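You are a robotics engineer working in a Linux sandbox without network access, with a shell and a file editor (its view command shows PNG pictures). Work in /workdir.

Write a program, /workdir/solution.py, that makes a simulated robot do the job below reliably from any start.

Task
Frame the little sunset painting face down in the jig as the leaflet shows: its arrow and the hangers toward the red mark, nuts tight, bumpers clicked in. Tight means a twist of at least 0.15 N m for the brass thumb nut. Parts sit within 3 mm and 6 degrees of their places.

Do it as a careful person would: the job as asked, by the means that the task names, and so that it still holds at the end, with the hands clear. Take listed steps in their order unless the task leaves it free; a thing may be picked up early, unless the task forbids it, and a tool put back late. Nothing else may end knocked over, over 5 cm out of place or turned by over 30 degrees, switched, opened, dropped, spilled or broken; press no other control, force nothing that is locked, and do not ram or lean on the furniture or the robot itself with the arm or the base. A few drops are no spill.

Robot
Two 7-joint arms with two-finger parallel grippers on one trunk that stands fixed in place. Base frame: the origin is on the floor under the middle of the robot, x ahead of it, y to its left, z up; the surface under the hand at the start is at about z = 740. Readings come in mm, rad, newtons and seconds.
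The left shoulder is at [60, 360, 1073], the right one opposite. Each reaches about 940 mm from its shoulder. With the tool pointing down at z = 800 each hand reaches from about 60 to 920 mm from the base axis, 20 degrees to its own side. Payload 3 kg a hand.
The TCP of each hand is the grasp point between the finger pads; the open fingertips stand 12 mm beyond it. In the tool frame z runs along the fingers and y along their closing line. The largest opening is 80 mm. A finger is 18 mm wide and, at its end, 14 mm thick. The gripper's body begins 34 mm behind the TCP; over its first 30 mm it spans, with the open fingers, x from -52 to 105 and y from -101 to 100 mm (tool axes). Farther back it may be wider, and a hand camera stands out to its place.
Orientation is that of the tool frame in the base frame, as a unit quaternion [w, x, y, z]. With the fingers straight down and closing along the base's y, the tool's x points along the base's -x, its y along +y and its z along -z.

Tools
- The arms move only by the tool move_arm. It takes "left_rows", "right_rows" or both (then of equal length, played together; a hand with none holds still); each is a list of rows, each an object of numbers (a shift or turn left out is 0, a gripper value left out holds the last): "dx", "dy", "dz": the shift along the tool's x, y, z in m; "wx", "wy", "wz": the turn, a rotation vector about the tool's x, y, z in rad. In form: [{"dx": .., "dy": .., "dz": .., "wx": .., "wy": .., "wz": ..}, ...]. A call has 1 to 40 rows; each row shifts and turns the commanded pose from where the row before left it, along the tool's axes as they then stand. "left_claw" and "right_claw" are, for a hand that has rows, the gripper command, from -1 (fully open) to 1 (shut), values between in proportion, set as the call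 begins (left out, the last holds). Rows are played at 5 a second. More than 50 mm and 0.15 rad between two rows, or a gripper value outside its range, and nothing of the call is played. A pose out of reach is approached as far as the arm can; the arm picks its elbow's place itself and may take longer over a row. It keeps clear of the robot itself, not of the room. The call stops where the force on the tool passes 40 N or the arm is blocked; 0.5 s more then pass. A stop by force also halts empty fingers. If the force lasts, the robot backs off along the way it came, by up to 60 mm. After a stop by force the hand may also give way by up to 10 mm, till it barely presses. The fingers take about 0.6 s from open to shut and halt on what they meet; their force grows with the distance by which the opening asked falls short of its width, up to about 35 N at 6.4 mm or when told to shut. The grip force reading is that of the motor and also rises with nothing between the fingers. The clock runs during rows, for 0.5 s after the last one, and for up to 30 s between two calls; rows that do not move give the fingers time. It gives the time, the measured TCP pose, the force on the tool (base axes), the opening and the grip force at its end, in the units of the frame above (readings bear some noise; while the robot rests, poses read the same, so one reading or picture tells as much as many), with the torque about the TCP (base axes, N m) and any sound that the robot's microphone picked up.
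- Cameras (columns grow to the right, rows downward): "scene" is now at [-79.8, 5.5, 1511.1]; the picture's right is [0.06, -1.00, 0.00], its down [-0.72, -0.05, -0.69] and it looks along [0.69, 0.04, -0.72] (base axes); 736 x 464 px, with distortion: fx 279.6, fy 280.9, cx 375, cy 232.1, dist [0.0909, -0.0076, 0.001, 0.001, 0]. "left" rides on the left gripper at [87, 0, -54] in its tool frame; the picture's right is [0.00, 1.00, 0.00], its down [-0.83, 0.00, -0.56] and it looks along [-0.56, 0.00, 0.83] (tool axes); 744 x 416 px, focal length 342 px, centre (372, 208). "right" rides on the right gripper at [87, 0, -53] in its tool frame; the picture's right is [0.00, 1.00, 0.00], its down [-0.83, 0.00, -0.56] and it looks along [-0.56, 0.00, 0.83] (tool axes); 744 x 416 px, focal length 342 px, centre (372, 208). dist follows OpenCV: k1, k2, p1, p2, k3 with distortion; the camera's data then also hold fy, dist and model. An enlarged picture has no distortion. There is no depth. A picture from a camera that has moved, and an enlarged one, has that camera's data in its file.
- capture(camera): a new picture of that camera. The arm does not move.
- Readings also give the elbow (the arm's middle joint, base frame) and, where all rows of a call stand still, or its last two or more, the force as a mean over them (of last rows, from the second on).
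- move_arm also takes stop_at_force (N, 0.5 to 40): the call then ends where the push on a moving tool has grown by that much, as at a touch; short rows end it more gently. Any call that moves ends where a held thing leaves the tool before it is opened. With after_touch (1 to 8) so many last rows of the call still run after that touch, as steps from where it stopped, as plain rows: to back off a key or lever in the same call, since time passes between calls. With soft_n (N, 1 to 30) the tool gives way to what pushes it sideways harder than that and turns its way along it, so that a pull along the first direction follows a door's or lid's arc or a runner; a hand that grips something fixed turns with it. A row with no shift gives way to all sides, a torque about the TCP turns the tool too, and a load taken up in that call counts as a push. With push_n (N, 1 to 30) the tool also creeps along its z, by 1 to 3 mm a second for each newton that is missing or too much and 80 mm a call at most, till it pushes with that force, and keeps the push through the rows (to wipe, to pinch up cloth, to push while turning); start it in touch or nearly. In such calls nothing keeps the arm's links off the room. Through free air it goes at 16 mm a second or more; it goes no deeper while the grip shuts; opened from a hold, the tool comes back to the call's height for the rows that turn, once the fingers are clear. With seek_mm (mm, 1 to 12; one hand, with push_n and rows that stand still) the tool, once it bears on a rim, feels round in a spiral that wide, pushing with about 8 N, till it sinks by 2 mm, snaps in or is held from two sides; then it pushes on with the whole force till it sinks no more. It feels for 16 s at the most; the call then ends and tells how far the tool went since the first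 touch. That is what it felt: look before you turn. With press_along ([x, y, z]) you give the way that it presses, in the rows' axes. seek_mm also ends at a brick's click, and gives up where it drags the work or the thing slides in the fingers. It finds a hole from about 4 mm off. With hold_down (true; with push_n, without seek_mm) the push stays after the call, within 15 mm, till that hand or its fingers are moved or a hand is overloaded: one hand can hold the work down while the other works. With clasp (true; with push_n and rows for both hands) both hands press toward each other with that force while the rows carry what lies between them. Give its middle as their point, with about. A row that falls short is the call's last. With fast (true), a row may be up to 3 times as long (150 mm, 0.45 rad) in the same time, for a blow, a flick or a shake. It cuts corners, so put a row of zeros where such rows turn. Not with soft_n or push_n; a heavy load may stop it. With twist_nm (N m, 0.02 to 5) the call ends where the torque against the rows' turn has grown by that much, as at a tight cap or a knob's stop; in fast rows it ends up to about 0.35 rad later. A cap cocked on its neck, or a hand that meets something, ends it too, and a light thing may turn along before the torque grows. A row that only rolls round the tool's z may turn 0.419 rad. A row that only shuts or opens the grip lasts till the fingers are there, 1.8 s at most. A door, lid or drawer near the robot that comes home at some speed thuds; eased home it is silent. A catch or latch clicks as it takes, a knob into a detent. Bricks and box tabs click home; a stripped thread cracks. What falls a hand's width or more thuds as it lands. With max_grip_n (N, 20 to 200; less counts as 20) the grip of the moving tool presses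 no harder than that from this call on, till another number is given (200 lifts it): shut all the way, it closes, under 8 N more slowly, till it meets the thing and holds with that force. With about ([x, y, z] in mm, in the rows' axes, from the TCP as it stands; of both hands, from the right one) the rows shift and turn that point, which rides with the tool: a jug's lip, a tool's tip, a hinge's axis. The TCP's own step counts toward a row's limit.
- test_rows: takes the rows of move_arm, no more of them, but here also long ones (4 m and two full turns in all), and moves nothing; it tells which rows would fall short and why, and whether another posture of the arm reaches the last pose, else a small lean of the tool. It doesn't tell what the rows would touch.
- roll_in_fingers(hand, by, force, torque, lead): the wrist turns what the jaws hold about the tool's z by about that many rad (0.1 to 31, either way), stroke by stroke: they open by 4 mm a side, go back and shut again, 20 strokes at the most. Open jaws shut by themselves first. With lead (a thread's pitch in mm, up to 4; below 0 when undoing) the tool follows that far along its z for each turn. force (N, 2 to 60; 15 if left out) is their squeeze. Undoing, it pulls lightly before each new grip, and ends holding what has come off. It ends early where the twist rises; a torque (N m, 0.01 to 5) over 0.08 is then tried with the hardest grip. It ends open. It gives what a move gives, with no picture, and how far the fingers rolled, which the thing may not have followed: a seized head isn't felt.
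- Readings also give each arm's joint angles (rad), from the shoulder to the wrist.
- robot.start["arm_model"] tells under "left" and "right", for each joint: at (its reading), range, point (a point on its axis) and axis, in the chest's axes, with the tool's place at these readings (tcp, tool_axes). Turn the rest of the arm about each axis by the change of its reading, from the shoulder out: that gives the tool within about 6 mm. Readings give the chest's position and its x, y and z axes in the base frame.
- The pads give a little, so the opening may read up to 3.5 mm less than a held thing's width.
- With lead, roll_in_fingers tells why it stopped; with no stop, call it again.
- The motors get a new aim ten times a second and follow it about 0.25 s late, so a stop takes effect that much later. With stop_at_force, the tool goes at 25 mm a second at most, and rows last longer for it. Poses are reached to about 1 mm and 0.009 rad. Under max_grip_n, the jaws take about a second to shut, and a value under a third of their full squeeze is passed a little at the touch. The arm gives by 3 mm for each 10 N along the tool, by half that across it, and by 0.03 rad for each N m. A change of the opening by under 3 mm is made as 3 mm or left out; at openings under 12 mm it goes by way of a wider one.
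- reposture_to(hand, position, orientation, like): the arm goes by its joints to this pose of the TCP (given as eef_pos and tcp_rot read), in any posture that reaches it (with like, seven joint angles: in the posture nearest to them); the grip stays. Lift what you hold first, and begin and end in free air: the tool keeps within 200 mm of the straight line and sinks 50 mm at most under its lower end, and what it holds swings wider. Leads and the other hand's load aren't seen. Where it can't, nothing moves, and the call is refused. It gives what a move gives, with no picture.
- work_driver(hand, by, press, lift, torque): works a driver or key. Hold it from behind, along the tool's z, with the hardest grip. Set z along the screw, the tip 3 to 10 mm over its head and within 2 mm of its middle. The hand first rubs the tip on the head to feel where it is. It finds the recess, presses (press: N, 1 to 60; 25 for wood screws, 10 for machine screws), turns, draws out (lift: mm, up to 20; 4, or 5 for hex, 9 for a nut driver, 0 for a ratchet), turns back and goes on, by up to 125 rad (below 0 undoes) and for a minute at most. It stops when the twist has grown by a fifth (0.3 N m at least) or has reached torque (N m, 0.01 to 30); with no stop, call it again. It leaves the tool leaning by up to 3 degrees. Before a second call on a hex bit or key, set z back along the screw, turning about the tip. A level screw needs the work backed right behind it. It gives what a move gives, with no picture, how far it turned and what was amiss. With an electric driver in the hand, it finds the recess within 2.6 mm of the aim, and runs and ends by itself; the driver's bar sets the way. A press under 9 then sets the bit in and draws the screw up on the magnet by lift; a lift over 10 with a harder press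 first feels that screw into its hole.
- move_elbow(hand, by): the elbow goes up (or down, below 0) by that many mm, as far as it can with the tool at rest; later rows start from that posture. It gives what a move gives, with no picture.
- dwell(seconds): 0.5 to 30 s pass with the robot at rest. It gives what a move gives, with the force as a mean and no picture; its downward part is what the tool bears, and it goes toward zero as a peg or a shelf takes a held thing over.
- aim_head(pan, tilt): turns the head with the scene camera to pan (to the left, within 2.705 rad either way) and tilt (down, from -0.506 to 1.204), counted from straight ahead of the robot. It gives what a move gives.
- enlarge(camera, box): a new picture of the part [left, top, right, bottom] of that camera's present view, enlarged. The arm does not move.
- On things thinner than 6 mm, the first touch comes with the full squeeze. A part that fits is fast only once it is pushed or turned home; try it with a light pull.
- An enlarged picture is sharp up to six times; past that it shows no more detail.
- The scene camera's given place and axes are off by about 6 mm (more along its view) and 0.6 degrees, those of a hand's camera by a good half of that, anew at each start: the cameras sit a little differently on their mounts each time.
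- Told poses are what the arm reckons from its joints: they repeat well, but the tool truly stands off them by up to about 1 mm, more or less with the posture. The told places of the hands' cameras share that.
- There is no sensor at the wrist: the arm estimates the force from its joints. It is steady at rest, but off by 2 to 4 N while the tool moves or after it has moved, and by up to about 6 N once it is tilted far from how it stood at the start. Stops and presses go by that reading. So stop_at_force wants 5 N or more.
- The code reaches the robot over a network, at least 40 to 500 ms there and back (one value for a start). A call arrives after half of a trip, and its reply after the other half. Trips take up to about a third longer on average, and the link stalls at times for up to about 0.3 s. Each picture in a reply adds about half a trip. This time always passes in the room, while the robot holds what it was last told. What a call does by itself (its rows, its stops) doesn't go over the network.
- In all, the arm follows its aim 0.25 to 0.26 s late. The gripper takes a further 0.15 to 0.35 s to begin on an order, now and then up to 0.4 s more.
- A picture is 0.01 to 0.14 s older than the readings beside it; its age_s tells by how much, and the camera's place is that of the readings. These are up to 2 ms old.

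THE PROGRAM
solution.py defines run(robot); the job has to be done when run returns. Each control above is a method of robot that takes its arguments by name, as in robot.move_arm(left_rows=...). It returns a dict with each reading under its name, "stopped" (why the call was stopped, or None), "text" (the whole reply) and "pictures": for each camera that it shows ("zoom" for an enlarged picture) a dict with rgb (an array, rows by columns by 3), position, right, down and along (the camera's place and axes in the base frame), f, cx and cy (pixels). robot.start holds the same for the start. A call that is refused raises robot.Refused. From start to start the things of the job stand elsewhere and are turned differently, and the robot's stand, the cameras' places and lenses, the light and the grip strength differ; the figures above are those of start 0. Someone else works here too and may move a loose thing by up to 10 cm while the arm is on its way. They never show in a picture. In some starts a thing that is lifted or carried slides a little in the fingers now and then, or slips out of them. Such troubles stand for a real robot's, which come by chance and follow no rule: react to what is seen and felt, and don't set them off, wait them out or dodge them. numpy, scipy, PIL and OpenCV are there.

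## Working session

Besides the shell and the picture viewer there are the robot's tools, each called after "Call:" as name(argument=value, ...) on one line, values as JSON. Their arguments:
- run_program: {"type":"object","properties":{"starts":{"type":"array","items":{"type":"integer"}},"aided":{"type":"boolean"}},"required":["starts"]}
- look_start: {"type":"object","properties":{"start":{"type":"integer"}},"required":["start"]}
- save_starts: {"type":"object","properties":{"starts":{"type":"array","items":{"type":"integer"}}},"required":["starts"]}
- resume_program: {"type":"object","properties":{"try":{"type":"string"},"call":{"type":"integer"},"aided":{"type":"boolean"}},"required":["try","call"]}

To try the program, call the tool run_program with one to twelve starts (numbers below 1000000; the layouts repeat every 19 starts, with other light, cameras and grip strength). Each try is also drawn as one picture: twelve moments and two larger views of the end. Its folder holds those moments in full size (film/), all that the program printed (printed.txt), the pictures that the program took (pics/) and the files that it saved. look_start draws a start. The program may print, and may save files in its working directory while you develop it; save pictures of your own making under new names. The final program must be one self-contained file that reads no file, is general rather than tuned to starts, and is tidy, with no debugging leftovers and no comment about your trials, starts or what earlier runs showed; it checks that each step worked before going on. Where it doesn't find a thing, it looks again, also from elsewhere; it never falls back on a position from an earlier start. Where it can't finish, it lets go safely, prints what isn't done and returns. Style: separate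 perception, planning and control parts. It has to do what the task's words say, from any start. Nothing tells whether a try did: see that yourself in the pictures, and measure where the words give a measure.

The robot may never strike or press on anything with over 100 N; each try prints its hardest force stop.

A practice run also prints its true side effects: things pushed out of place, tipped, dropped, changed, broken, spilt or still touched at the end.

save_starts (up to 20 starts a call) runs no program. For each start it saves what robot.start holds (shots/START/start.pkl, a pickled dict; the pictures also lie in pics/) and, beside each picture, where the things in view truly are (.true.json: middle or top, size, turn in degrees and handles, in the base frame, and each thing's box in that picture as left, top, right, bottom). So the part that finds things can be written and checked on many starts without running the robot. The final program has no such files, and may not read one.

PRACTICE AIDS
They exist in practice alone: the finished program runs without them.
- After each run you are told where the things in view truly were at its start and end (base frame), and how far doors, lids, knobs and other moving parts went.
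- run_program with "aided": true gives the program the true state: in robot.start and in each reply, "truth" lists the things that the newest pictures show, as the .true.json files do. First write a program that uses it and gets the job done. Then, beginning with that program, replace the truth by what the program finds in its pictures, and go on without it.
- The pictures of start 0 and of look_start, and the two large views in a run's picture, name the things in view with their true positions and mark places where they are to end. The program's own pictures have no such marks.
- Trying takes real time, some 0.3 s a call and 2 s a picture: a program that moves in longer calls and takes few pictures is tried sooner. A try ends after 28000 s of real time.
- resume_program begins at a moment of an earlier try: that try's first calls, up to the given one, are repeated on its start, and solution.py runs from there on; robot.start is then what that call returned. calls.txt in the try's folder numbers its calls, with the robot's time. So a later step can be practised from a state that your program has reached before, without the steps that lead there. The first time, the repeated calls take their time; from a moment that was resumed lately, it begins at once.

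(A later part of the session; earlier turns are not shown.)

```bash
cd /workdir; cat src/d_fit.py
```

```text
# =============================================================================
# Perception: pictures, and fitting shapes to the edges in them.
# =============================================================================

class View:
    """One picture without distortion, with the pose of its camera."""

    def __init__(self, picture, mount, opening):
        self.rgb = picture["rgb"].astype(np.float32)
        self.image = cv2.GaussianBlur(self.rgb, (0, 0), 0.7)
        self.size = np.array(self.rgb.shape[1::-1])
        self.focal = picture["f"]
        self.centre = np.array([picture["cx"], picture["cy"]]) - 0.5
        left, _, right = np.linalg.svd(np.column_stack([picture["right"], picture["down"], picture["along"]]))
        self.told = from_axes(*(left @ right).T, picture["position"])
        self.mount = mount
        self.opening = opening  # of the fingers, which hide a part of the picture

    @property
    def pose(self):
        return self.told @ self.mount.correction

    @property
    def tool(self):
        return self.told @ self.mount.tool

    @property
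    def screens(self):
        return [] if self.opening is None else [Body(finger_shape(round(self.opening), 1.0), self.tool)]

    @property
    def eye(self):
        return self.pose[:3, 3]

    def project(self, points):
        local = carry(inverse(self.pose), points)
        return self.focal * local[..., :2] / np.maximum(local[..., 2:], 1.0) + self.centre

    def rays(self, pixels):
        flat = (np.asarray(pixels, float) - self.centre) / self.focal
        return np.concatenate([flat, np.ones_like(flat[..., :1])], axis=-1) @ self.pose[:3, :3].T

    def onto(self, pixels, height):
        """Where pixels meet a level plane."""
        rays = self.rays(pixels)
        return self.eye + rays * ((height - self.eye[2]) / np.minimum(rays[..., 2:], -1e-3))

    def scale(self, points):
        """Pixels per mm at points."""
        return self.focal / np.maximum((points - self.eye) @ self.pose[:3, 2], 1.0)

    def shows(self, points, margin=3, screens=()):
        """Which points are in the picture and not behind something."""
        pixels = self.project(points)
        shown = np.all((pixels > margin) & (pixels < self.size - 1 - margin), axis=1)
        shown &= (points - self.eye) @ self.pose[:3, 2] > 20
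        for body in (*self.screens, *screens):
            if shown.any():
                shown[shown] = ~body.hides(points[shown], self.eye)
        return shown

    def white(self):
        """The colour of the bright grey things in the picture."""
        pixels = self.image[::4, ::4].reshape(-1, 3)
        grey = pixels[pixels.min(1) > 0.72 * pixels.max(1)]
        if len(grey) < 50:
            return np.full(3, 220.0)
        return np.median(grey[grey.min(1) >= np.percentile(grey.min(1), 80)], axis=0)

    @property
    def balanced(self):
        return self.image / self.white.astype(np.float32)

    def tints(self, points):
        """The colours at points, as shares of white."""
        return self.colours(self.project(points)) / self.white

    def colours(self, pixels):
        pixels = np.asarray(pixels, np.float32)
        if pixels.size == 0:
            return np.zeros(pixels.shape[:-1] + (3,), np.float32)
        grid = pixels.reshape(len(pixels), -1, 2)
        found = cv2.remap(self.image, grid, None, cv2.INTER_LINEAR, borderMode=cv2.BORDER_REPLICATE)
        return found.reshape(pixels.shape[:-1] + (3,))


class Mount:
    """Where a camera and the tool that carries it truly are, seen from the camera's told pose."""

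    def __init__(self):
        self.correction = np.eye(4)
        self.tool = inverse(CAMERA)


class Trace:
    """The edges of a body as one view should show them."""

    def __init__(self, view, body, screens=()):
        self.view, self.body = view, body
        chosen, local, outline = body.shape.visible(carry(inverse(body.pose), view.eye))
        shown = view.shows(carry(body.pose, local), screens=screens)
        self.chosen, self.local, self.outline = chosen[shown], local[shown], outline[shown]
        self.points = carry(body.pose, self.local)
        self.pixels = view.project(self.points)
        ahead = view.project(self.points + 0.1 * body.shape.tangents[self.chosen] @ body.pose[:3, :3].T)
        self.scale = view.scale(self.points)
        seen_length = np.linalg.norm(ahead - self.pixels, axis=1) / (0.1 * self.scale)
        self.along = unit(ahead - self.pixels)
        self.across = self.along[:, ::-1] * (-1, 1)
        self.weights = body.shape.weights[self.chosen] * np.minimum(1.0, seen_length)

    def search(self, reach_mm):
        """For each sample, the offset in pixels of the likeliest edge, and its contrast."""
        if not len(self.pixels):
            return np.zeros(0), np.zeros(0)
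        reach = np.clip(reach_mm * self.scale, 1.5, 45)
        steps = np.arange(-math.ceil(reach.max()) - 2, math.ceil(reach.max()) + 3)
        lines = self.pixels[:, None] + steps[None, :, None] * self.across[:, None]
        width = np.clip(0.4 * self.body.shape.spacing * self.scale, 1.0, 5.0)[:, None] * self.along
        profile = sum(self.view.colours(lines + k * width[:, None]) for k in (-1, -0.5, 0, 0.5, 1)) / 5
        slope = np.linalg.norm(profile[:, 2:] - profile[:, :-2], axis=2)
        contrast = slope / (profile[:, 1:-1].mean(2) + 25)
        before, here, after = slope[:, :-2], slope[:, 1:-1], slope[:, 2:]
        offsets = steps[2:-2] + 0.5 * (before - after) / np.minimum(before - 2 * here + after, -1e-6)
        peaks = (here >= before) & (here > after) & (np.abs(offsets) <= reach[:, None])
        merit = np.where(peaks, np.sqrt(contrast[:, 1:-1]), 0)
        merit *= np.exp(-0.5 * np.minimum((offsets / reach[:, None]) ** 2, 4) * 1.5)
        best = (np.arange(len(merit)), merit.argmax(1))
        found = merit[best] > 0
        return np.where(found, offsets[best], 0), np.where(found, contrast[:, 1:-1][best], 0)

    def pull(self):
        """How each sample's pixel moves across its edge when its point moves in the base frame."""
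        pose = self.view.pose
        flat = (self.pixels - self.view.centre) / self.view.focal
        local = np.c_[self.across, -np.sum(self.across * flat, axis=1)] * self.scale[:, None]
        return local @ pose[:3, :3].T

    def body_slopes(self):
        pull = self.pull() @ self.body.pose[:3, :3]
        return np.c_[pull, np.cross(self.local, pull)]

    def camera_slopes(self):
        pose = self.view.pose
        pull = self.pull() @ pose[:3, :3]
        return -np.c_[pull, np.cross(carry(inverse(pose), self.points), pull)]

    def trust(self, offsets, contrast, reach_mm):
        """The weight of each found edge in a fit, in 1 / pixels squared."""
        spread = np.maximum(0.45 * reach_mm * self.scale, 0.6)
        firm = np.clip((contrast - 0.02) / 0.12, 0, 1)
        return self.weights * firm / (1 + (offsets / spread) ** 2) / (0.5 + (0.15 * self.scale) ** 2)

    def agreement(self):
        """The length of the edges that show where they should, and of those that should show,
        each spread over the directions across them."""
        offsets, contrast = self.search(0.9)
        near = np.exp(-0.5 * (offsets / np.hypot(0.3 * self.scale, 0.5)) ** 2)
        lengths = self.weights * self.body.shape.spacing * np.where(self.outline, 1.0, 0.6)
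        across = unit(self.pull()[:, :2])
        shown = lengths * near * np.clip((contrast - 0.025) / 0.06, 0, 1)
        return [(across.T * weights) @ across for weights in (shown, lengths)]


@dataclass
class Prior:
    """What is known of a pose beforehand: its spread along and about some axes, in mm and degrees."""
    pose: np.ndarray
    along: tuple = (30, 30, 30)
    about: tuple = (30, 30, 30)
    axes: np.ndarray = field(default_factory=lambda: np.eye(3))

    def terms(self, body):
        """The normal equations that pull a step of the body toward the prior."""
        rotation, middle = body.pose[:3, :3], body.shape.middle
        error = np.r_[body.middle - carry(self.pose, middle),
                      Rotation.from_matrix(rotation @ self.pose[:3, :3].T).as_rotvec()]
        slopes = np.kron(np.eye(2), rotation)
        slopes[:3, 3:] = rotation @ np.cross(np.eye(3), middle).T
        whiten = np.kron(np.eye(2), self.axes.T) / np.r_[self.along, np.radians(self.about)][:, None]
        slopes = whiten @ slopes
        return slopes.T @ slopes, -slopes.T @ whiten @ error


def lying(pose, height=0.3):
    """The prior of a thing that lies on a level surface."""
    return Prior(pose, (50, 50, height), (0.02, 0.02, 60))


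@dataclass
class Match:
    """A body fitted to views. support is the share of its edges that show, evidence their length in mm."""
    body: Body
    support: float
    evidence: float
    balance: float
    supports: np.ndarray
    slacks: np.ndarray

    @property
    def merit(self):
        return self.evidence * self.support ** 2


def fit(body, views, reaches, prior=None, screens=(), play=0.3, mounts=(), slacks=None):
    """Moves a copy of body, and the given mounts, till its edges lie on those in the views.
    Each view has a slack of about play mm, as the arm is not quite where it tells."""
    body, prior = Body(body.shape, body.pose), prior or Prior(body.pose)
    first = 6 + 6 * len(mounts)
    slacks = np.zeros((len(views), 3)) if slacks is None else np.array(slacks)

    def traces():
        return [Trace(view, Body(body.shape, shift(*slack) @ body.pose), screens) for view, slack in zip(views, slacks)]

    for reach in reaches:
        normal = np.diag(np.r_[np.zeros(6), np.tile([1 / 25] * 3 + [1e4] * 3, len(mounts)),
                               np.full(slacks.size, 1 / play ** 2)])
        right = -np.diag(normal) * np.concatenate(
            [np.zeros(6), *(step_of(mount.correction) for mount in mounts), slacks.ravel()])
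        normal[:6, :6], right[:6] = prior.terms(body)
        for k, trace in enumerate(traces()):
            offsets, contrast = trace.search(reach)
            slopes = np.zeros((len(offsets), len(right)))
            slopes[:, :6] = trace.body_slopes()
            slopes[:, first + 3 * k:first + 3 * k + 3] = trace.pull()
            if trace.view.mount in mounts:
                slopes[:, 6 + 6 * mounts.index(trace.view.mount):][:, :6] = trace.camera_slopes()
            weighted = slopes.T * trace.trust(offsets, contrast, reach)
            normal += weighted @ slopes
            right += weighted @ offsets
        step = np.linalg.solve(normal, right)
        body.pose = body.pose @ nudge(step[:6])
        for k, mount in enumerate(mounts):
            mount.correction = mount.correction @ nudge(step[6 + 6 * k:12 + 6 * k])
        slacks += step[first:].reshape(-1, 3)
    tallies = np.array([trace.agreement() for trace in traces()]) + 1e-6 * np.eye(2) * [[[[0]], [[1]]]]
    shown, expected = np.trace(tallies, axis1=2, axis2=3).T
    shares = np.linalg.eigvals(np.linalg.solve(*tallies.sum(0)[::-1])).real
    return Match(body, shown.sum() / expected.sum(), shown.sum(), shares.min() / max(shares.max(), 1e-6),
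                 shown / expected, slacks)


class EdgeField:
    """How strongly a square of a view shows an edge in each of eight directions."""

    def __init__(self, view, point, radius, density):
        scale = view.scale(point)
        self.zoom = min(1.0, density / scale)
        self.half = math.ceil(radius * scale * self.zoom) + 2
        self.centre = view.project(point)
        size = 2 * self.half + 1
        source = cv2.GaussianBlur(view.rgb, (0, 0), 0.7 / self.zoom) if self.zoom < 0.9 else view.image
        warp = np.c_[np.eye(2) * self.zoom, self.half - self.zoom * self.centre]
        patch = cv2.warpAffine(source, warp, (size, size), borderMode=cv2.BORDER_REPLICATE)
        dx, dy = (cv2.Sobel(patch, cv2.CV_32F, *order, scale=0.25) for order in ((1, 0), (0, 1)))
        xx, xy, yy = (np.sum(a * b, axis=2) for a, b in ((dx, dx), (dx, dy), (dy, dy)))
        slopes = np.array([np.sqrt(np.maximum(c * c * xx + 2 * c * s * xy + s * s * yy, 0))
                           for c, s in circle(1, sides=16)[:8].tolist()]) / (patch.mean(2) + 25)
        strength = np.clip((slopes - 1.5 * np.roll(slopes, 4, axis=0) - 0.01) / 0.12, 0, 1) ** 0.7
        self.strength = np.array([cv2.GaussianBlur(layer, (0, 0), 0.6) for layer in strength]).ravel()
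        self.size = size

    def scores(self, trace, shifts):
        """The mean strength under a trace for each shift of it, in pixels of this field."""
        keep = slice(None, None, 1 + len(trace.pixels) // 160)
        x, y = np.round((trace.pixels[keep] - self.centre) * self.zoom + self.half).astype(int).T
        layer = np.round(np.arctan2(*trace.across[keep].T[::-1]) * 8 / np.pi).astype(int) % 8
        places = ((layer * self.size + y) * self.size + x)[:, None] + shifts @ (1, self.size)
        weights = trace.weights[keep] * np.where(trace.outline[keep], 1.0, 0.6)
        return weights @ self.strength.take(places, mode="clip") / (weights.sum() + 3)


def hunt(view, bodies, reach, screens=(), density=2.0):
    """Slides each body level, by up to reach mm, to where its edges show best.
    Returns pairs of score and body, the best first."""
    point = np.mean([body.middle for body in bodies], axis=0)
    radius = max(1.15 * body.shape.radius + np.linalg.norm(body.middle - point) for body in bodies)
    edges = EdgeField(view, point, radius + reach, density)
    span = math.ceil(reach * view.scale(point) * edges.zoom)
    shifts = np.argwhere(np.hypot(*np.mgrid[-span:span + 1, -span:span + 1]) <= span) - span
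    found = []
    for body in bodies:
        trace = Trace(view, body, screens)
        scores = edges.scores(trace, shifts)
        middle = body.middle
        offset = view.onto(view.project(middle) + shifts[scores.argmax()] / edges.zoom, middle[2]) - middle
        found.append((scores.max(), Body(body.shape, shift(*offset) @ body.pose)))
    return sorted(found, key=lambda pair: -pair[0])
```

```bash
cd /workdir; cat src/e_detect.py src/f_kinematics.py
```

```text
# =============================================================================
# Perception: finding things.
# =============================================================================

def blobs(mask, least):
    """The pixels of each patch of a mask that has at least so many."""
    count, labels, stats, _ = cv2.connectedComponentsWithStats(mask.astype(np.uint8))
    return [np.argwhere(labels == k)[:, ::-1] for k in range(1, count) if stats[k, cv2.CC_STAT_AREA] >= least]


def opened(mask, size):
    return cv2.morphologyEx(mask.astype(np.uint8), cv2.MORPH_OPEN, np.ones((size, size), np.uint8))


def footprint(view, pixels, height):
    """The smallest rectangle round pixels on a level plane: its pose, x along its short side, and its sides."""
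    (x, y), sides, angle = cv2.minAreaRect(view.onto(pixels, height)[:, :2].astype(np.float32))
    return shift(x, y, height) @ turn(Z, angle + 90 * (sides[0] > sides[1])), sorted(sides)


def find_jig(view, height):
    """The jig, found by its green felt."""
    red, green, blue = view.balanced.transpose(2, 0, 1)
    matches = []
    for pixels in blobs(opened((green > 1.02 * red) & (green > 1.05 * blue) & (green < 0.75), 5), 3000):
        pose, sides = footprint(view, pixels, height)
        if 130 < sides[0] < 230 and 170 < sides[1] < 290:
            for guess in (pose, pose @ turn(Z, 180)):
                match = fit(Body(JIG, guess), [view], (14, 10, 8, 6, 4, 3, 2, 1.5), lying(guess, 10))
                mark = view.tints(carry(match.body.pose, [(106, 0, 0)]))[0]
                if match.support > 0.3 and mark[0] > 2 * mark[1]:
                    matches.append(match)
    return max(matches, key=lambda match: match.support).body if matches else None


def calibrate(jig, views):
    """Fits the jig and the mounts of the cameras to views from many sides."""
    views = [view for view in views if len(Trace(view, jig).chosen) > 250]
    mounts = list({view.mount: None for view in views})
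    for reach, depths in ((14, (-12, -8, -4, 0, 4, 8, 12)), (6, (-3, 0, 3))):
        slacks = []
        for view in views:
            sight = unit(jig.middle - view.eye)
            best = hunt(view, [Body(JIG, shift(*depth * sight) @ jig.pose) for depth in depths], reach)[0][1]
            slacks.append(best.middle - jig.middle)
        match = fit(jig, views, (3, 2, 2, 1.5, 1, 1), lying(jig.pose, 10), mounts=mounts, slacks=slacks)
        jig = match.body
    return match


def calibrate_fingers(view):
    """Finds where the fingers truly are in a view of them."""
    bare = copy.copy(view)
    bare.opening = None
    fingers = Body(finger_shape(round(view.opening)), view.tool)
    match = fit(fingers, [bare], (2, 1.5, 1, 0.7, 0.5, 0.4), Prior(view.tool, (2, 2, 2), (0.02,) * 3), play=0.01)
    if match.support > 0.5:
        view.mount.tool = inverse(view.told) @ placed(view.tool, match.body.pose[:3, 3])


def locate(view, views, guesses, reach, screens=(), tries=2):
    """The best fit of a large thing that lies within reach of one of the guesses."""
    found = hunt(view, guesses, reach, screens, density=min(1.0, 30 / reach))[:tries]
    coarse = (reach / 12,) if reach > 40 else ()
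    views = [other for other in views if len(Trace(other, found[0][1], screens).chosen) > 30] or [view]
    matches = [fit(body, views, coarse + (4, 3, 2, 1.5, 1), lying(body.pose, 1), screens) for _, body in found]
    return max(matches, key=lambda match: match.evidence * match.support)


def clear_of(view, bodies):
    """The mask of the pixels that none of the bodies, nor a finger, covers."""
    mask = np.ones(view.rgb.shape[:2], np.uint8)
    for body in (*view.screens, *bodies):
        for solid in body.shape.solids:
            corners = carry(body.pose, solid.corners)
            if np.all((corners - view.eye) @ view.pose[:3, 2] > 5):
                cv2.fillConvexPoly(mask, cv2.convexHull(np.round(view.project(corners)).astype(np.int32)), 0)
    return mask > 0


def patches(views, test, height, short, long, covered=()):
    """The footprints of the patches whose colour passes a test and whose sides lie in the given ranges."""
    for view in views:
        mask = test(*view.balanced.transpose(2, 0, 1)) & clear_of(view, covered)
        for pixels in blobs(opened(mask, 5), 800):
            pose, sides = footprint(view, pixels, height)
            if short[0] < sides[0] < short[1] and long[0] < sides[1] < long[1]:
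                yield view, pose, sides


def find_bars(views, table, screens):
    """The fits of the dark bars that stand on the table, the best first."""
    def dark(red, green, blue):
        return (red + green + blue < 1.6) & (green < 1.03 * red) & (blue > 0.6 * red)

    bars = []
    for view, widest in [(view, widest) for widest in (70, 130) for view in views]:
        hiding = [*screens, *(bar.body for bar in bars)]
        for _, pose, sides in patches([view], dark, table + 10, (18, widest), (90, 330), hiding):
            guesses = [set_down(shape, pose @ turn(Z, 90 + flip + yaw), (*pose[:2, 3], table))
                       for shape in (HANGER_BAR, SHORT_BAR) for flip in (0, 180) for yaw in np.arange(-9, 10, 1.5)]
            match = locate(view, views, guesses, max(sides[0] / 2, abs(230 - sides[1]) / 2) + 8, hiding, tries=4)
            if match.support > 0.42 and not any(match.body.overlaps(body) for body in hiding):
                match.body = named_bar(match.body, views)
                bars.append(match)
    return sorted(bars, key=lambda match: -match.support)


def named_bar(bar, views):
    """Tells the long bars apart by the brass of the hangers."""
    if bar.shape is SHORT_BAR:
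        return bar
    points = carry(bar.pose, np.vstack([ring(circle(5, x, STUD_INSET, 8), BAR_HEIGHT + 2) for x in (-60, 60)]))
    tints = np.vstack([view.tints(points[view.shows(points)]) for view in views])
    return Body(HANGER_BAR if np.mean(tints[:, 2] < 0.6 * tints[:, 1]) > 0.4 else DRILLED_BAR, bar.pose)


def find_painting(views, table):
    """The painting face up on its rack. Its sky is pink and its sea blue."""
    def vivid(red, green, blue):
        colours = np.stack([red, green, blue])
        paint = (blue > 1.15 * green) | (blue > 1.4 * red) | (red > 2 * green)
        paint &= colours.max(0) > 1.25 * colours.min(0)
        return cv2.morphologyEx(paint.astype(np.uint8), cv2.MORPH_CLOSE, np.ones((9, 9), np.uint8)) > 0

    foot = table + RACK.high[2]
    for view, pose, _ in patches(views, vivid, foot + PAINTING_THICKNESS, (95, 165), (150, 220)):
        guesses = [set_down(PAINTING, pose @ turn(Z, yaw) @ turn(X, 180), (*pose[:2, 3], foot)) for yaw in range(-8, 9)]
        match = locate(view, views, guesses, 25)
        if match.support > 0.4:
            points = carry(match.body.pose, [(x, y, 0) for x in (-40, -30, 30, 40) for y in range(-75, 76, 15)])
            tints = view.tints(points)
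            warmth = tints[:, 0] / tints.sum(1)
            sea, sky = (np.median(half) for half in np.split(warmth, 2))
            return Body(PAINTING, match.body.pose @ turn(Z, 180 * (sea > sky)))
    return None


def find_board(views, table, screens):
    """The wooden board on which some of the parts lie."""
    def wooden(red, green, blue):
        return (red > 1.15 * green) & (green > 1.25 * blue)

    for view, pose, _ in patches(views, wooden, table + 8, (120, 200), (200, 300), screens):
        guesses = [set_down(BOARD, pose @ turn(Z, flip + yaw), (*pose[:2, 3], table))
                   for flip in (0, 180) for yaw in range(-8, 9)]
        match = locate(view, views, guesses, 30, screens)
        if match.support > 0.4:
            return match.body
    return None


def find_leaflet(view, jig):
    """The leaflet, which leans back behind the jig."""
    guesses = [Body(LEAFLET, jig.pose @ shift(260, 0, -JIG_THICKNESS) @ turn(Z, yaw) @ turn(Y, -60))
               for yaw in range(-24, 25, 3)]
    for reach in (170, 30):
        guess = hunt(view, guesses, reach, density=0.45 if reach > 100 else 1.0)[0][1]
        guesses = [Body(LEAFLET, placed(turn(Z, yaw) @ guess.pose, guess.pose[:3, 3])) for yaw in range(-5, 6)]
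    return locate(view, [view], guesses, 15).body


def within(points, bodies):
    """Which of the points lie inside one of the bodies."""
    inside = np.zeros(len(points), bool)
    for body in bodies:
        if np.linalg.norm(points - body.middle, axis=1).min() < body.shape.radius:
            local = carry(inverse(body.pose), points)
            inside |= np.any([solid.gap(local) < 0 for solid in body.shape.solids], axis=0)
    return inside


def ground_under(point, bodies, table):
    """The height of the nearest surface under a point."""
    heights = np.arange(table, max(point[2], table) + 0.5, 0.1)
    return heights[within(np.c_[np.tile(point[:2], (len(heights), 1)), heights], bodies)].max(initial=table)


def screening(bodies):
    """Those of the bodies that stand high enough to hide a part."""
    return [body for body in bodies if body.shape not in (JIG, BOARD, LEAFLET)]


def odd_spots(view, known, table):
    """The places on the ground where a view shows edges of several directions that no known body accounts for."""
    scale = view.scale(view.onto(view.size / 2, table))
    dx, dy = (cv2.Sobel(view.image, cv2.CV_32F, *order, scale=0.25) for order in ((1, 0), (0, 1)))
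    xx, xy, yy = (np.sum(a * b, axis=2) for a, b in ((dx, dx), (dx, dy), (dy, dy)))
    firm = np.clip((np.sqrt(xx + yy) / (view.image.mean(2) + 25) - 0.04) / 0.08, 0, 1)
    patterned = [body for body in known if body.shape in (*LIES, LEAFLET) or body.pose[2, 2] < 0]
    free = clear_of(view, patterned).astype(np.uint8)
    for body in known:
        trace = Trace(view, body)
        half = trace.along * (0.6 * body.shape.spacing * trace.scale)[:, None]
        cv2.polylines(free, np.round(np.stack([trace.pixels - half, trace.pixels + half], 1)).astype(np.int32), False, 0)
    weight = firm * cv2.erode(free, np.ones((2 * round(0.8 * scale + 1) + 1,) * 2, np.uint8)) / (xx + yy + 1e-6)
    xx, xy, yy = (cv2.GaussianBlur(weight * term, (0, 0), 6 * scale) for term in (xx, xy, yy))
    oddness = scale * ((xx + yy) / 2 - np.hypot((xx - yy) / 2, xy))
    spots = []
    for y, x in np.argwhere((oddness == ndimage.maximum_filter(oddness, round(12 * scale))) & (oddness > 0.11)):
        ray = view.onto(np.tile((x, y), (45, 1)), table + np.arange(52.0, 7, -1)[:, None])
        point = ray[np.argmax(np.r_[within(ray[:-1] - 7 * Z, known), True])]
        spots.append((oddness[y, x], np.r_[point[:2], ground_under(point, known, table)]))
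    return spots


def colour_class(tints):
    """Which kinds of part could have each of these colours."""
    red, green, blue = tints.T
    yellow = (blue < 0.62 * green) & (green > 0.68 * red) & (green < 1.08 * red)
    glare = (tints.min(1) > 0.7) & (blue < 1.02 * green)
    return {PEG: yellow, NUT: yellow | glare & (green > 1.0),
            CLIP: (tints.min(1) > 0.78 * tints.max(1)) & (green > 0.5),
            BUMPER: (blue > 0.45 * green) & (blue < 0.9 * green) & (green > 0.58 * red) & (green < 0.92 * red)}


def colour_support(body, views, screens=()):
    """The share of a body's inner points that show in its own colour."""
    inner = body.inner
    tints = np.vstack([view.tints(inner[view.shows(inner, screens=screens)]) for view in views])
    return np.mean(colour_class(tints)[body.shape]) if len(tints) else 0.0


def recognise(views, spot, shapes, screens, reach, tries=3):
    """Fits of small parts that lie near a spot on the ground, the best first. views[0] is searched."""
    matches = []
    for shape in shapes:
        found = []
        for tip, headings in LIES[shape]:
            guesses = [set_down(shape, turn(Z, yaw) @ tip, spot) for yaw in headings]
            ranked = hunt(views[0], guesses, reach, screens, density=1.6)
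            found += ranked[:1] + [pair for pair in ranked if angle_apart(pair[1].pose, ranked[0][1].pose) > 90][:1]
        found = [pair for pair in found if pair[0] > 0.2 and colour_support(pair[1], views[:1], screens) > 0.35]
        for _, body in sorted(found, key=lambda pair: -pair[0])[:tries]:
            match = fit(body, views, (3, 2.5, 2, 1.5, 1, 1), Prior(body.pose, (5, 5, 2), (8, 8, 15)), screens)
            match.support *= min(1.0, colour_support(match.body, views, screens) / 0.6)
            matches.append(match)
    return sorted(matches, key=lambda match: -match.merit)


def views_of(point, views, screens, most=4):
    """The views that show a place best, one for each camera position."""
    around = point + ring(circle(16, sides=8), 6)
    ranked = []
    for view in views:
        share = np.mean(view.shows(around, screens=screens))
        if share > 0.3:
            ranked.append((share ** 2 * view.scale(point) * unit(view.eye - point)[2], view))
    chosen = []
    for _, view in sorted(ranked, key=lambda pair: -pair[0]):
        if all(np.linalg.norm(view.eye - other.eye) > 20 for other in chosen):
            chosen.append(view)
    return chosen[:most]


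def find_small(views, known, table, wanted):
    """The fits of the small parts that the views show beside the known bodies, the best first."""
    spots = sorted((pair for view in views for pair in odd_spots(view, known, table)), key=lambda pair: -pair[0])
    matches, tried, screens = [], [], screening(known)
    for _, spot in spots:
        if not wanted(spot) or any(np.linalg.norm(spot - other) < 9 for other in tried):
            continue
        tried.append(spot)
        chosen = views_of(spot, views, screens)
        if chosen and not any(match.body.gap(spot[None] + 6 * Z) < 4 for match in matches if match.support > 0.6):
            classes = colour_class(chosen[0].tints(spot + np.vstack([ring(circle(r, sides=12), 8) for r in (3, 6, 9)])))
            found = recognise(chosen, spot, [shape for shape in LIES if classes[shape].mean() > 0.07], screens, 17)
            matches += [match for match in found[:1] if match.support > 0.4 and match.balance > 0.45
                        and not any(match.body.overlaps(body) for body in known)]
    kept = []
    for match in sorted(matches, key=lambda match: -match.merit):
        if not any(match.body.overlaps(other.body) for other in kept):
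            kept.append(match)
    return kept


def refit(views, body, known, table, thorough):
    """The fit of a loose thing that should lie about where body does. views[0] is the newest.
    A thorough search also tries the other ways in which it could lie."""
    view, screens = views[0], screening(known)
    if body.shape in LIES:
        guess = hunt(view, [body], 4, screens)[0][1]
        matches = [fit(guess, views, (2, 1.5, 1, 0.7), Prior(body.pose, (5, 5, 1), (4, 4, 15)), screens, play=0.6)]
        if thorough:
            spot = np.r_[body.middle[:2], ground_under(body.middle, known, table)]
            matches += recognise(views, spot, [body.shape], screens, 15)
        match = max(matches, key=lambda match: match.merit)
    else:
        match = locate(view, [view], [body], 12 if thorough else 6, screens)
    flat = laid_flat(match.body, ground_under(match.body.middle, known, table))
    if stance(match.body)[2] < 12 and abs(flat.middle[2] - match.body.middle[2]) < 3:
        settled = fit(flat, [view], (1.5, 1, 0.7, 0.5), lying(flat.pose, 0.02), screens)
        match = settled if settled.support > match.supports[0] - 0.12 else match
    match.support = match.supports[0]
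    match.body.pose = alike(match.body, body.pose)
    return match


def sighted(view, body, screens, along=(1.5, 1.5, 0.02), about=(0.02, 0.02, 0.3)):
    """A known body as it shows from the present posture of an arm."""
    return fit(body, [view], (2.5, 2, 1.5, 1, 0.7, 0.5), Prior(body.pose, along, about), screens, play=0.01)
# =============================================================================
# Planning: the postures of an arm.
# =============================================================================

class Chain:
    """The kinematics of one arm, worked out for many postures at once."""

    REST = np.array([0.0, 0.1, 0.0, 2.1, 0.0, 0.9, -0.8])
    STIFFNESS = np.array([0.4, 0.2, 1.0, 0.1, 1.0, 0.2, 0.02])
    STRETCHED = 0.55  # the elbow's angle beyond which the arm is too straight to steer

    def __init__(self, model, chest):
        self.at = np.array(model["at"])
        self.limits = np.array(model["range"])
        self.limits[3, 0] = self.STRETCHED
        self.points = carry(chest, model["point"])
        self.axes = unit(np.array(model["axis"]) @ chest[:3, :3].T)
        self.tool = chest @ from_axes(*model["tool_axes"], model["tcp"])
        self.crossers = np.cross(np.eye(3), self.axes[:, None])

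    def forward(self, joints):
        """The tool's poses, and a point and the direction of each joint's axis."""
        angles = (np.atleast_2d(joints) - self.at)[:, :, None, None]
        turns = np.eye(3) + np.sin(angles) * self.crossers + (1 - np.cos(angles)) * (self.crossers @ self.crossers)
        pose = np.tile(np.eye(4), (len(angles), 1, 1))
        link = pose.copy()
        points, axes = [], []
        for k in range(7):
            points.append(pose[:, :3, :3] @ self.points[k] + pose[:, :3, 3])
            axes.append(pose[:, :3, :3] @ self.axes[k])
            link[:, :3, :3] = turns[:, k]
            link[:, :3, 3] = self.points[k] - turns[:, k] @ self.points[k]
            pose = pose @ link
        return pose @ self.tool, np.stack(points, 1), np.stack(axes, 1)

    def room(self, joints):
        """How far each joint is from its nearer stop, in rad."""
        return np.minimum(joints - self.limits[:, 0], self.limits[:, 1] - joints)

    def strain(self, joints):
        """How awkward postures are."""
        cramped = np.maximum(0.55 - self.room(joints), 0)
        return np.sum(self.STIFFNESS * (joints - self.REST) ** 2 + 12 * cramped ** 2, axis=-1)

    def follow(self, poses, joints, rounds=30, relax=0.25):
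        """Postures that reach poses, found from the given ones, and whether they do."""
        joints = np.array(np.broadcast_to(joints, (len(poses), 7)))
        for k in range(rounds + 1):
            now, points, axes = self.forward(joints)
            twist = Rotation.from_matrix(poses[:, :3, :3] @ now[:, :3, :3].transpose(0, 2, 1)).as_rotvec()
            error = np.c_[(poses[:, :3, 3] - now[:, :3, 3]) / 300, twist]
            if k == rounds:
                return joints, np.abs(error).max(1) < 0.004
            slopes = np.concatenate([np.cross(axes, now[:, None, :3, 3] - points) / 300, axes], axis=2)
            cramped = np.maximum(0.55 - self.room(joints), 0) * np.sign(joints - self.limits.mean(1))
            ease = -relax * np.clip(self.STIFFNESS * (joints - self.REST) + 12 * cramped, -0.5, 0.5)
            ease *= k < rounds - 6
            wanted = error - np.einsum("nij,ni->nj", slopes, ease)
            square = slopes.transpose(0, 2, 1) @ slopes + 1e-3 * np.eye(6)
            step = ease + (slopes @ np.linalg.solve(square, wanted[..., None]))[..., 0]
            step /= np.maximum(1, np.abs(step).max(1, keepdims=True) / 0.5)
            joints = np.clip(joints + step, self.limits[:, 0] + 0.06, self.limits[:, 1] - 0.06)

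    def solve(self, poses):
        """The easiest posture for each pose and its strain, which is infinite out of reach."""
        poses, back = np.unique(np.round(np.reshape(poses, (-1, 4, 4)), 4) + 0.0, axis=0, return_inverse=True)
        seeds = np.tile(self.REST, (2, len(poses), 1))
        seeds[:, :, 6] = [[-2.3], [0.7]]
        joints, reached = self.follow(np.tile(poses, (2, 1, 1)), seeds.reshape(-1, 7))
        strain = np.where(reached, self.strain(joints), np.inf).reshape(2, -1)
        best = (strain.argmin(0)[back.ravel()], back.ravel())
        return joints.reshape(2, -1, 7)[best], strain[best]
```

```bash
cd /workdir; cat src/g_world.py src/h_plan.py
```

```text
# =============================================================================
# Planning: what is where, and where it belongs.
# =============================================================================

# The leaflet's steps. Sides count counter-clockwise from the red mark, and a corner follows its side.
STEPS = [(HANGER_BAR, [("bar", 0)]), (DRILLED_BAR, [("bar", 2)]), (SHORT_BAR, [("bar", 1), ("bar", 3)])] + [
    (shape, [(NAMES[shape], k) for k in range(KIT[shape])]) for shape in (PEG, PAINTING, CLIP, NUT, BUMPER)]
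MITRE_EASE = 0.6  # how far each bar is set outward, so that the mitres have some room
PROUD = {PEG: 9.0, NUT: 9.0, BUMPER: 6.0}  # how high these may stand before they are pressed home or tightened


class Setback(Exception):
    """Something did not go as planned. Things may lie otherwise than thought round the point."""

    def __init__(self, message, point=None):
        super().__init__(message)
        self.point = point


@dataclass(eq=False)
class Part(Body):
    """A loose part with the views that showed it, and how well they did."""
    support: float = 1.0
    views: list = field(default_factory=list)
    failures: int = 0

    @property
    def certain(self):
        return self.support > 0.55


def pocket_between(first, second):
    """A peg's pose in the pocket of two bars, and how far the pocket's halves are apart along and across it."""
    inset = POCKET_INSET / math.sqrt(2)
    a, b = (carry(bar.pose, (sign * (bar.shape.high[0] - inset), inset, BAR_HEIGHT - PEG.high[2]))
            for bar, sign in ((first, 1), (second, -1)))
    pose = shift(*(a + b) / 2) @ turn(Z, heading(first.pose[:3, 0] + second.pose[:3, 0]))
    return pose, ((b - a) @ pose[:3, :3])[:2]


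class World:
    """What is known of the table and the things on it."""

    def __init__(self, jig):
        self.jig = jig
        self.fixtures = [jig]        # things that are to stay where they are
        self.loose = []              # parts that are not built in
        self.built = {}              # parts that are, by their place
        self.fast = set()            # the places whose part is pressed home or tight
        self.top = jig.corners       # points known to lie over the table

    @property
    def table(self):
        return self.jig.pose[2, 3] - JIG_THICKNESS

    def bodies(self, *but):
        every = self.fixtures + list(self.built.values()) + [part for part in self.loose if part.certain]
        return [body for body in every if body not in but]

    def screens(self, *but):
        return screening(self.bodies(*but))

    def missing(self, shape):
        return KIT[shape] - sum(body.shape is shape for body in self.bodies())

    def clearance(self, body, *but, beyond=12.0):
        gaps = [body.clearance(other, beyond) for other in self.bodies(*but)]
        return min(body.corners[:, 2].min() - self.table, beyond, *gaps)

    def admits(self, tool, opening, *but, heights=(0, 10, 25, 50)):
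        """Whether the hand can come down to a pose without touching anything."""
        return all(self.clearance(Body(shape, raised(tool, height)), *but, beyond=gap + 1) > gap
                   for height in heights for shape, gap in ((finger_shape(round(opening)), 0.6), (PALM, 3.0)))

    def step(self):
        """The kind of part that is due and the places that lack one, or None when all are built in."""
        for shape, places in STEPS:
            lacking = [place for place in places if place not in self.built]
            if lacking:
                return shape, lacking
        return None

    def hosts(self, place):
        """The bars that take up the part of a place."""
        kind, k = place
        sides = {"bar": (), "peg": (k, k + 1), "painting": range(4), "bumper": (2,)}.get(kind, (k,))
        return [self.built["bar", side % 4] for side in sides]

    def goal(self, place):
        """The pose of the part that belongs in a place."""
        (kind, k), hosts = place, self.hosts(place)
        if kind == "bar":
            return self.jig.pose @ turn(Z, 90 * k) @ shift(FRAME_HALF[k % 2] + MITRE_EASE) @ turn(Z, 90)
        if kind == "peg":
            return pocket_between(*hosts)[0]
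        if kind == "painting":
            along = sum((bar.pose @ turn(Z, -90 * side - 90))[:3, 0] for side, bar in enumerate(hosts))
            pose = placed(turn(Z, heading(along)), self.jig.pose[:3, 3])
            middles = carry(inverse(pose), [bar.pose[:3, 3] for bar in hosts])
            return pose @ shift(middles[::2, 0].mean(), middles[1::2, 1].mean(), LIP_HEIGHT)
        top = hosts[0].pose @ shift(0, STUD_INSET, BAR_HEIGHT)
        if kind == "bumper":
            return top @ shift((1 - 2 * k) * HOLE_OFFSET, 0, BUMPER.high[2] - HOLE_DEPTH)
        return top @ shift(z=CLIP.high[2] if kind == "nut" else 0) @ turn(Z, 90)

    def sits(self, body, place):
        """Whether a body is in a place, though perhaps not yet all the way down."""
        goal = self.goal(place)
        pose = alike(body, goal)
        x, y, z = (inverse(goal) @ pose)[:3, 3]
        return math.hypot(x, y) < 2.5 and -3 < z < PROUD.get(body.shape, 3) and angle_apart(pose, goal) < 5

    def adopt(self):
        """Counts the loose parts that are due, and sit in their places, as built in."""
        shape, places = self.step() or (None, ())
        for part, place in itertools.product(list(self.loose), places):
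            if part.shape is shape and part.certain and place not in self.built and self.sits(part, place):
                self.loose.remove(part)
                self.built[place] = Body(shape, part.pose)

    def about_jig(self, point):
        """Whether a point is within the work place that has the jig in its middle."""
        return np.all(np.abs(carry(inverse(self.jig.pose), point)[:2] - (10, 30)) < (250, 580))

    def in_jig(self, part):
        """Whether a part lies where the frame is to be built."""
        corners = carry(inverse(self.jig.pose), part.corners)
        return np.any(np.all(np.abs(corners[:, :2]) < FRAME_HALF + 4, axis=1))

    def free_spots(self, part, avoided=()):
        """Places on the table and the board with room for a part: pairs of a point and the room round it."""
        cell, low = 4.0, self.top[:, :2].min(0) - 20
        size = np.ceil((self.top[:, :2].max(0) + 20 - low) / cell).astype(int)
        surfaces = [(self.top, self.table)] + [(body.corners, self.table + 8)
                                               for body in self.fixtures if body.shape is BOARD]
        solids = [carry(body.pose, solid.corners)
                  for body in (*self.bodies(part), *avoided) for solid in body.shape.solids]
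        spots = []
        for outline, height in surfaces:
            mask = np.zeros(size[::-1], np.uint8)
            for points, value in [(outline, 1)] + [(each, 0) for each in solids if each[:, 2].max() > height + 3]:
                cv2.fillConvexPoly(mask, cv2.convexHull(np.round((points[:, :2] - low) / cell).astype(np.int32)), value)
            room = cv2.distanceTransform(mask, cv2.DIST_L2, 5) * cell
            while room.max() > part.shape.radius + 9:
                row, column = np.unravel_index(room.argmax(), room.shape)
                spots.append((np.r_[low + cell * np.array([column, row]), height], float(room.max())))
                cv2.circle(room, (int(column), int(row)), round(45 / cell), 0, -1)
        return spots


# =============================================================================
# Planning: how to take hold of a part, and where to put it down.
# =============================================================================

@dataclass(eq=False)
class Grip:
    """The tool's pose in a part's frame, and the width of the part between the pads."""
    tool: np.ndarray
    width: float
    cost: float = 0.0


@dataclass(eq=False)
class Plan:
    """Which arm takes a part and how, and where it goes. Without a place, it is only put down elsewhere."""
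    part: Part
    arm: object
    grip: Grip
    opening: float
    place: tuple = None
    goal: np.ndarray = None


def leaning(yaw, lean):
    """The tool pointing down, but leaning so that its camera rises."""
    return turn(Z, yaw) @ turn(Y, lean) @ DOWN


def grips_from_above(tip, yaws, width, cost=0.0):
    """Grips with the middle of the fingertips at a point of the part."""
    return [Grip(shift(*tip) @ shift(z=6 * abs(math.sin(math.radians(lean)))) @ leaning(yaw, lean)
                 @ shift(z=-FINGER_TIP), width, cost + abs(lean) / 15) for yaw in yaws for lean in (0, -12, 12, -24, 24)]


# The grips with which a part can be built in.
GRIPS = {
    **{bar: [grip for x in (0, -30, 30) for grip in grips_from_above((x, BAR_WIDTH / 2, 7), (0, 180), BAR_WIDTH, abs(x) / 20)]
       for bar in BARS},
    PEG: grips_from_above((0, 0, -0.5), (0, 180), 10.5) + grips_from_above((0, 0, -0.5), (90, 270), 22, 3),
    CLIP: grips_from_above((2, 0, 0), (0, 180), 14),
    NUT: grips_from_above((0, 0, 3), range(0, 360, 30), 21.8),
    PAINTING: grips_from_above((0, 0, 6.5), (0, 180), CROSSBAR),
    BUMPER: grips_from_above((0, 0, 1), range(0, 360, 30), 14),
}
# The lines along which the fingers can close on a part: a point, the direction, the width and a cost.
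HANDLES = {
    **{bar: [((x, BAR_WIDTH / 2, 13), Y, BAR_WIDTH, abs(x) / 20) for x in (0, -30, 30)] for bar in BARS},
    PEG: [((0, 0, 0), X, 22, 0), ((0, 0, 0), Y, 10.5, 0.5), ((0, 0, 0), Z, 13, 0)],
    CLIP: [((x, 0, 2.85), Y, 14, abs(x - 2) / 15) for x in (2, 17, -9)]
          + [((4.3, 0, 2.85), X, 42, 0.5), ((6, 0, 2.85), Z, 5.7, 1)],
    NUT: [((0, 0, 5.5), Z, 11, 2)],
    BUMPER: [((0, 0, 0), Z, 17, 1)],
}
LEAN_LIMITS = (-32, 46)  # beyond these the camera or the hand's body meets the table


def handles(part):
    found = list(HANDLES.get(part.shape, ()))
    if part.shape in ROUND:
        up = part.pose[2, :3]
        yaws = range(0, 180, 30) if abs(up[2]) > 0.97 else [heading(up) + 90]
        middle = (0, 0, 7.1 if part.shape is NUT else 0)
        found += [(middle, turn(Z, yaw)[:3, 0], 2 * part.shape.high[0], 0) for yaw in yaws]
    return found


def lowest(shape, pose):
    return carry(pose, shape.corners)[:, 2].min()


def loose_grips(part):
    """The grips with which a part can be lifted as it lies."""
    grips = []
    for point, axis, width, cost in handles(part):
        point, line = carry(part.pose, point), part.pose[:3, :3] @ axis
        for y, lean in itertools.product((line, -line) if abs(line[2]) < 0.35 else (), (0, -12, 12, -24, 24, 36, 46)):
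            z = unit(y * y[2] - Z)
            tool = from_axes(np.cross(y, z), y, z, point) @ turn(Y, lean) @ shift(z=-3)
            tips = lowest(finger_shape(round(width + 7)), tool)
            least = max(0.0, lowest(part.shape, part.pose) + 1.3 - tips)
            grips += [Grip(inverse(part.pose) @ raised(tool, least + more), width, cost + abs(lean) / 25 + more / 3)
                      for more in (0, 3, 6) if not more or tips + least + more < point[2] - 2]
    return grips


def opening_for(world, part, grip):
    """How far the fingers can be open on their way down to a grip, or None if they cannot get there."""
    for spare in (12, 7):
        if world.admits(part.pose @ grip.tool, grip.width + spare, part):
            return grip.width + spare
    return None


def habit(arm, tools):
    """A cost that keeps a new plan near the one that an arm is already following."""
    return np.array([0.3 * min(1.0, angle_apart(tool, arm.pose) / 20) + 0.3 * arm.parked for tool in tools])


def upright(part):
    """Whether a part stands as it is built in, but for its heading."""
    _, lack, angle = stance(part)
    return lack == 0 and angle < 15


def plan_direct(world, arms, part, places):
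    """A grip with which one arm can both take a part and build it in at one of the places."""
    if not upright(part):
        return None
    if part.pose[2, 2] < 0:
        part.pose = part.pose @ turn(X, 180)
    spins = range(0, 360, 30) if part.shape in ROUND else (0, 180) if part.shape is PEG else (0,)
    ends = [(place, world.goal(place) @ turn(Z, spin)) for place in places for spin in spins]
    grips = GRIPS[part.shape]
    picks = np.array([part.pose @ grip.tool for grip in grips])
    costs = []
    for arm in arms:
        pick = arm.chain.solve(picks)[1] + [grip.cost for grip in grips] + habit(arm, picks)
        seat = arm.chain.solve([goal @ grip.tool for grip in grips for _, goal in ends])[1]
        costs.append(pick[:, None] + 2 * seat.reshape(len(grips), -1))
    costs, openings = np.array(costs), {}
    for a, g, e in zip(*np.unravel_index(np.argsort(costs, axis=None), costs.shape)):
        if costs[a, g, e] > 12:
            break
        if g not in openings:
            openings[g] = opening_for(world, part, grips[g])
        if openings[g] and world.admits(raised(ends[e][1] @ grips[g].tool, 8), grips[g].width + 8, part):
            return Plan(part, arms[a], grips[g], openings[g], *ends[e])
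    return None


def rests(shape, grip):
    """The ways to put down a part in a grip: the quarter turns that it then lacks,
    the tool's lean, and the angle by which the part has to settle by itself."""
    for up, lack in stances(shape, np.cross(grip.tool[:3, 1], Z)):
        x, y, z = up @ grip.tool[:3, :3]
        needed = math.degrees(math.atan2(x, -z))
        lean = float(np.clip(needed, *LEAN_LIMITS))
        if abs(y) < 0.25 and abs(needed - lean) < 15:
            yield lack, lean, abs(needed - lean)


def pick_options(world, arms, part):
    """The ways to lift a part and put it down again, the best first: the quarter turns
    that it then lacks, a plan without a goal, and the tool's lean at the end."""
    grips, options, openings = loose_grips(part), [], {}
    picks = [part.pose @ grip.tool for grip in grips]
    for arm in arms if grips else ():
        for grip, strain in zip(grips, arm.chain.solve(picks)[1] + habit(arm, picks)):
            options += [(20 * lack + settling / 4 + abs(lean) / 40 + grip.cost + strain, lack, arm, grip, lean)
                        for lack, lean, settling in rests(part.shape, grip) if strain < 9]
    for _, lack, arm, grip, lean in sorted(options, key=lambda option: option[0]):
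        if grip not in openings:
            openings[grip] = opening_for(world, part, grip)
        if openings[grip]:
            yield lack, Plan(part, arm, grip, openings[grip]), lean


def landings(world, plan, lean, spots):
    """The poses in which a plan's arm can let its part go at the spots, the best first.
    spots are pairs of a point and a cost."""
    part, grip = plan.part, plan.grip
    goal = set_down(part.shape, leaning(0, lean) @ inverse(grip.tool), (0, 0, 0.3)).pose
    goal = raised(goal, max(0.0, 1.3 - lowest(finger_shape(round(grip.width)), goal @ grip.tool)))
    goals = [shift(*point) @ turn(Z, yaw) @ goal for point, _ in spots for yaw in range(0, 360, 30)]
    if goals:
        costs = plan.arm.chain.solve(np.array(goals) @ grip.tool)[1] + np.repeat([cost for _, cost in spots], 12)
        for k in np.argsort(costs):
            if (costs[k] < 14 and world.admits(goals[k] @ grip.tool, grip.width + 14, part)
                    and world.clearance(Body(part.shape, raised(goals[k], 8)), part) > 6):
                yield goals[k], spots[k // 12][0]


def rated_spots(world, part, takers):
    """The free spots, each with a cost that is low if it is roomy, near and easy for one of the takers."""
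    spots = world.free_spots(part, hook_room(world))
    if not spots:
        return []
    tools = [shift(*point + 15 * Z) @ leaning(yaw, 0) for point, _ in spots for yaw in (-60, 0, 60)]
    strains = np.min([arm.chain.solve(tools)[1].reshape(-1, 3).min(1) for arm in takers], axis=0)
    return [(point, min(strain, 6) + max(0, 55 - room) / 12 + np.linalg.norm(point - part.middle) / 400)
            for (point, room), strain in zip(spots, strains)]


def plan_shift(world, arms, part, places=None):
    """A way to put a part down at a free spot, as nearly upright as can be. If it is
    due at one of the places, it has to be a step nearer to that from there."""
    def leads_on(goal, ground, lack):
        pose, part.pose = part.pose, laid_flat(Body(part.shape, goal), ground).pose
        if lack:
            good = next(pick_options(world, arms, part), (lack,))[0] < lack
        else:
            good = plan_direct(world, arms, part, places) is not None
        part.pose = pose
        return good

    seats = [world.goal(place) @ shift(z=15) @ leaning(yaw, 0) for place in places or () for yaw in range(0, 360, 90)]
    takers = [arm for arm in arms if seats and arm.chain.solve(seats)[1].min() < 4] or arms
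    spots, tried = rated_spots(world, part, takers), collections.Counter()
    for lack, plan, lean in pick_options(world, arms, part):
        tried[plan.arm, lack] += 1
        if tried[plan.arm, lack] <= 2:
            for goal, point in itertools.islice(landings(world, plan, lean, spots), 12):
                if not places or leads_on(goal, point[2], lack):
                    plan.goal = goal
                    return plan
    return None


def plan_room(world, arms, part):
    """A move that takes a neighbour away from a part that the fingers cannot get at."""
    gaps = {other: part.clearance(other, 60) for other in world.loose
            if other is not part and other.certain and other.shape in HANDLES}
    near = sorted((other for other in gaps if gaps[other] < 60), key=gaps.get)
    return next(filter(None, (plan_shift(world, arms, other) for other in near)), None)


def plan_clearing(world, arms, part):
    """The next move that gets a part out of the way."""
    plan = plan_shift(world, arms, part) or plan_room(world, arms, part)
    if plan is None:
        raise Setback(f"the {NAMES[part.shape]} cannot be moved out of the way", part.middle)
    return plan


def plan_for(world, arms, parts, places):
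    """The next move that brings one of the parts to one of the places, or nearer to it."""
    parts = sorted(parts, key=lambda part: (part.failures, part.middle[1]))
    plans = itertools.chain((plan_direct(world, arms, part, places) for part in parts),
                            (plan_shift(world, arms, part, places) for part in parts),
                            (plan_room(world, arms, part) for part in parts))
    plan = next(filter(None, plans), None)
    if plan is None:
        parts[0].failures += 1
        raise Setback(f"neither hand gets at the {NAMES[parts[0].shape]}", parts[0].middle)
    return plan


def plan_upright(world, arms, point, opening, *but):
    """The arm and the pose with which the tool stands upright at a point most easily."""
    tools = [shift(*point) @ leaning(yaw, 0) for yaw in range(0, 360, 30)]
    options = [(cost, arm, tool) for arm in arms
               for cost, tool in zip(arm.chain.solve(tools)[1] + habit(arm, tools), tools) if np.isfinite(cost)]
    for _, arm, tool in sorted(options, key=lambda option: option[0]):
        if world.admits(raised(tool, 3), opening, *but):
            return arm, tool
    raise Setback("neither hand gets at the frame", point)


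def sight(target, span, yaw, lean):
    """The tool's pose from which its camera looks at a target, leaning from the vertical."""
    camera = leaning(yaw, angle_between(CAMERA[:3, 2], Z) - lean) @ CAMERA
    return placed(camera, target) @ shift(z=-span) @ inverse(CAMERA)


def plan_sight(world, arms, target, span, ways):
    """The arm and pose that look at a target most easily. ways are triples of yaw, lean and cost."""
    tools = [sight(target, span, yaw, lean) for yaw, lean, _ in ways]
    options = []
    for arm in arms:
        joints, strain = arm.chain.solve(tools)
        costs = strain + [cost for *_, cost in ways] + 0.1 * np.abs(joints - arm.joints).max(1)
        options += [(cost, arm, tool) for cost, tool in zip(costs, tools) if np.isfinite(cost)]
    for _, arm, tool in sorted(options, key=lambda option: option[0]):
        if world is None or world.clearance(Body(PALM, tool), beyond=30) >= 30:
            return arm, tool
    return None, None


def from_above(yaw):
    return [(yaw, lean, (lean / 15) ** 2) for lean in range(-30, 31, 10)]


def slanting(yaw, lean):
    return [(yaw + turned, lean + more, abs(turned) / 20 + more / 10) for turned in (-20, 0, 20) for more in (0, 10, 20)]


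# The painting lies face up on its rack. One hand hooks a finger under its end, tips it up,
# grips it and holds it out. The other takes it by the crossbar on its back.

def pitched(pitch):
    """The tool pointing along x and pitched down, with one finger above the other."""
    along, _, up = turn(Y, pitch)[:3, :3].T
    return from_axes(np.cross(up, along), up, along)


def hook_path(painting, aside):
    """The tool's poses that put the lower finger under the painting's right end, and tip it up."""
    inward = painting.pose[:3, 1] * np.sign(painting.pose[1, 1])
    edge = (shift(*painting.pose[:3, 3] - PAINTING_THICKNESS * Z) @ turn(Z, heading(inward))
            @ shift(-PAINTING_HALF[1], aside))
    pivot, depth, steep, flat = PAINTING_HALF[1] + 46.7, 10.0, 48.0, 26.0

    def tool(tilt, pitch, below=0.0, back=0.0):
        prop = carry(shift(pivot) @ turn(Y, tilt), (depth - back - pivot, 0, -below))
        return edge @ shift(*prop) @ pitched(pitch) @ shift(0, 40, 6.5)

    return ([tool(0, steep, -22, 50), tool(0, steep, 3, depth + 4), tool(0, steep, 3)]
            + [tool(11 * k, steep + (flat - steep) * k) for k in np.linspace(0, 1, 5)])


def hook_bodies(painting, aside):
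    return [Body(shape, tool) for tool in hook_path(painting, aside) for shape in (finger_shape(80), PALM)]


def hook_room(world):
    """The space that is to be kept free for taking the painting off its rack."""
    return [body for part in world.loose if part.shape is PAINTING and not upright(part) for body in hook_bodies(part, 0)]


def plan_hook(world, arms, painting):
    """The arm that hooks the painting, how far aside from the middle of its end, and the parts in the way."""
    options = []
    for arm, aside in itertools.product(arms, (0, -15, 15, -30, 30)):
        strain = arm.chain.solve(hook_path(painting, aside))[1].max()
        touched = [other for other in world.bodies(painting) if np.isfinite(strain)
                   and min(body.clearance(other, 5) for body in hook_bodies(painting, aside)) < 3]
        if np.isfinite(strain) and all(other in world.loose for other in touched):
            options.append((strain + abs(aside) / 15 + 4 * len(touched), arm, aside, touched))
    return min(options, key=lambda option: option[0])[1:] if options else None


def plan_handover(world, giver, taker):
    """Where one arm holds the painting out, and the grip with which the other takes it."""
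    tools = np.array([shift(x, 0, world.table + 280) @ turn(Z, yaw) @ pitched(pitch) @ turn(Z, 180)
                      for x in (500, 600, 700) for yaw in (-30, 0, 30, 45, 60) for pitch in (30, 45)])
    joints, strain = giver.chain.solve(tools)
    strain = strain + 0.5 * np.abs(joints - giver.joints).max(1)
    options = []
    for grip in GRIPS[PAINTING]:
        seat = taker.chain.solve([world.goal(("painting", 0)) @ grip.tool])[1][0]
        costs = strain + grip.cost + 2 * seat + np.maximum(
            *(taker.chain.solve(tools @ giver.load.pose @ grip.tool @ shift(z=-back))[1] for back in (0, 100)))
        options.append((costs.min(), tools[costs.argmin()], grip))
    return min(options, key=lambda option: option[0])[1:]
```

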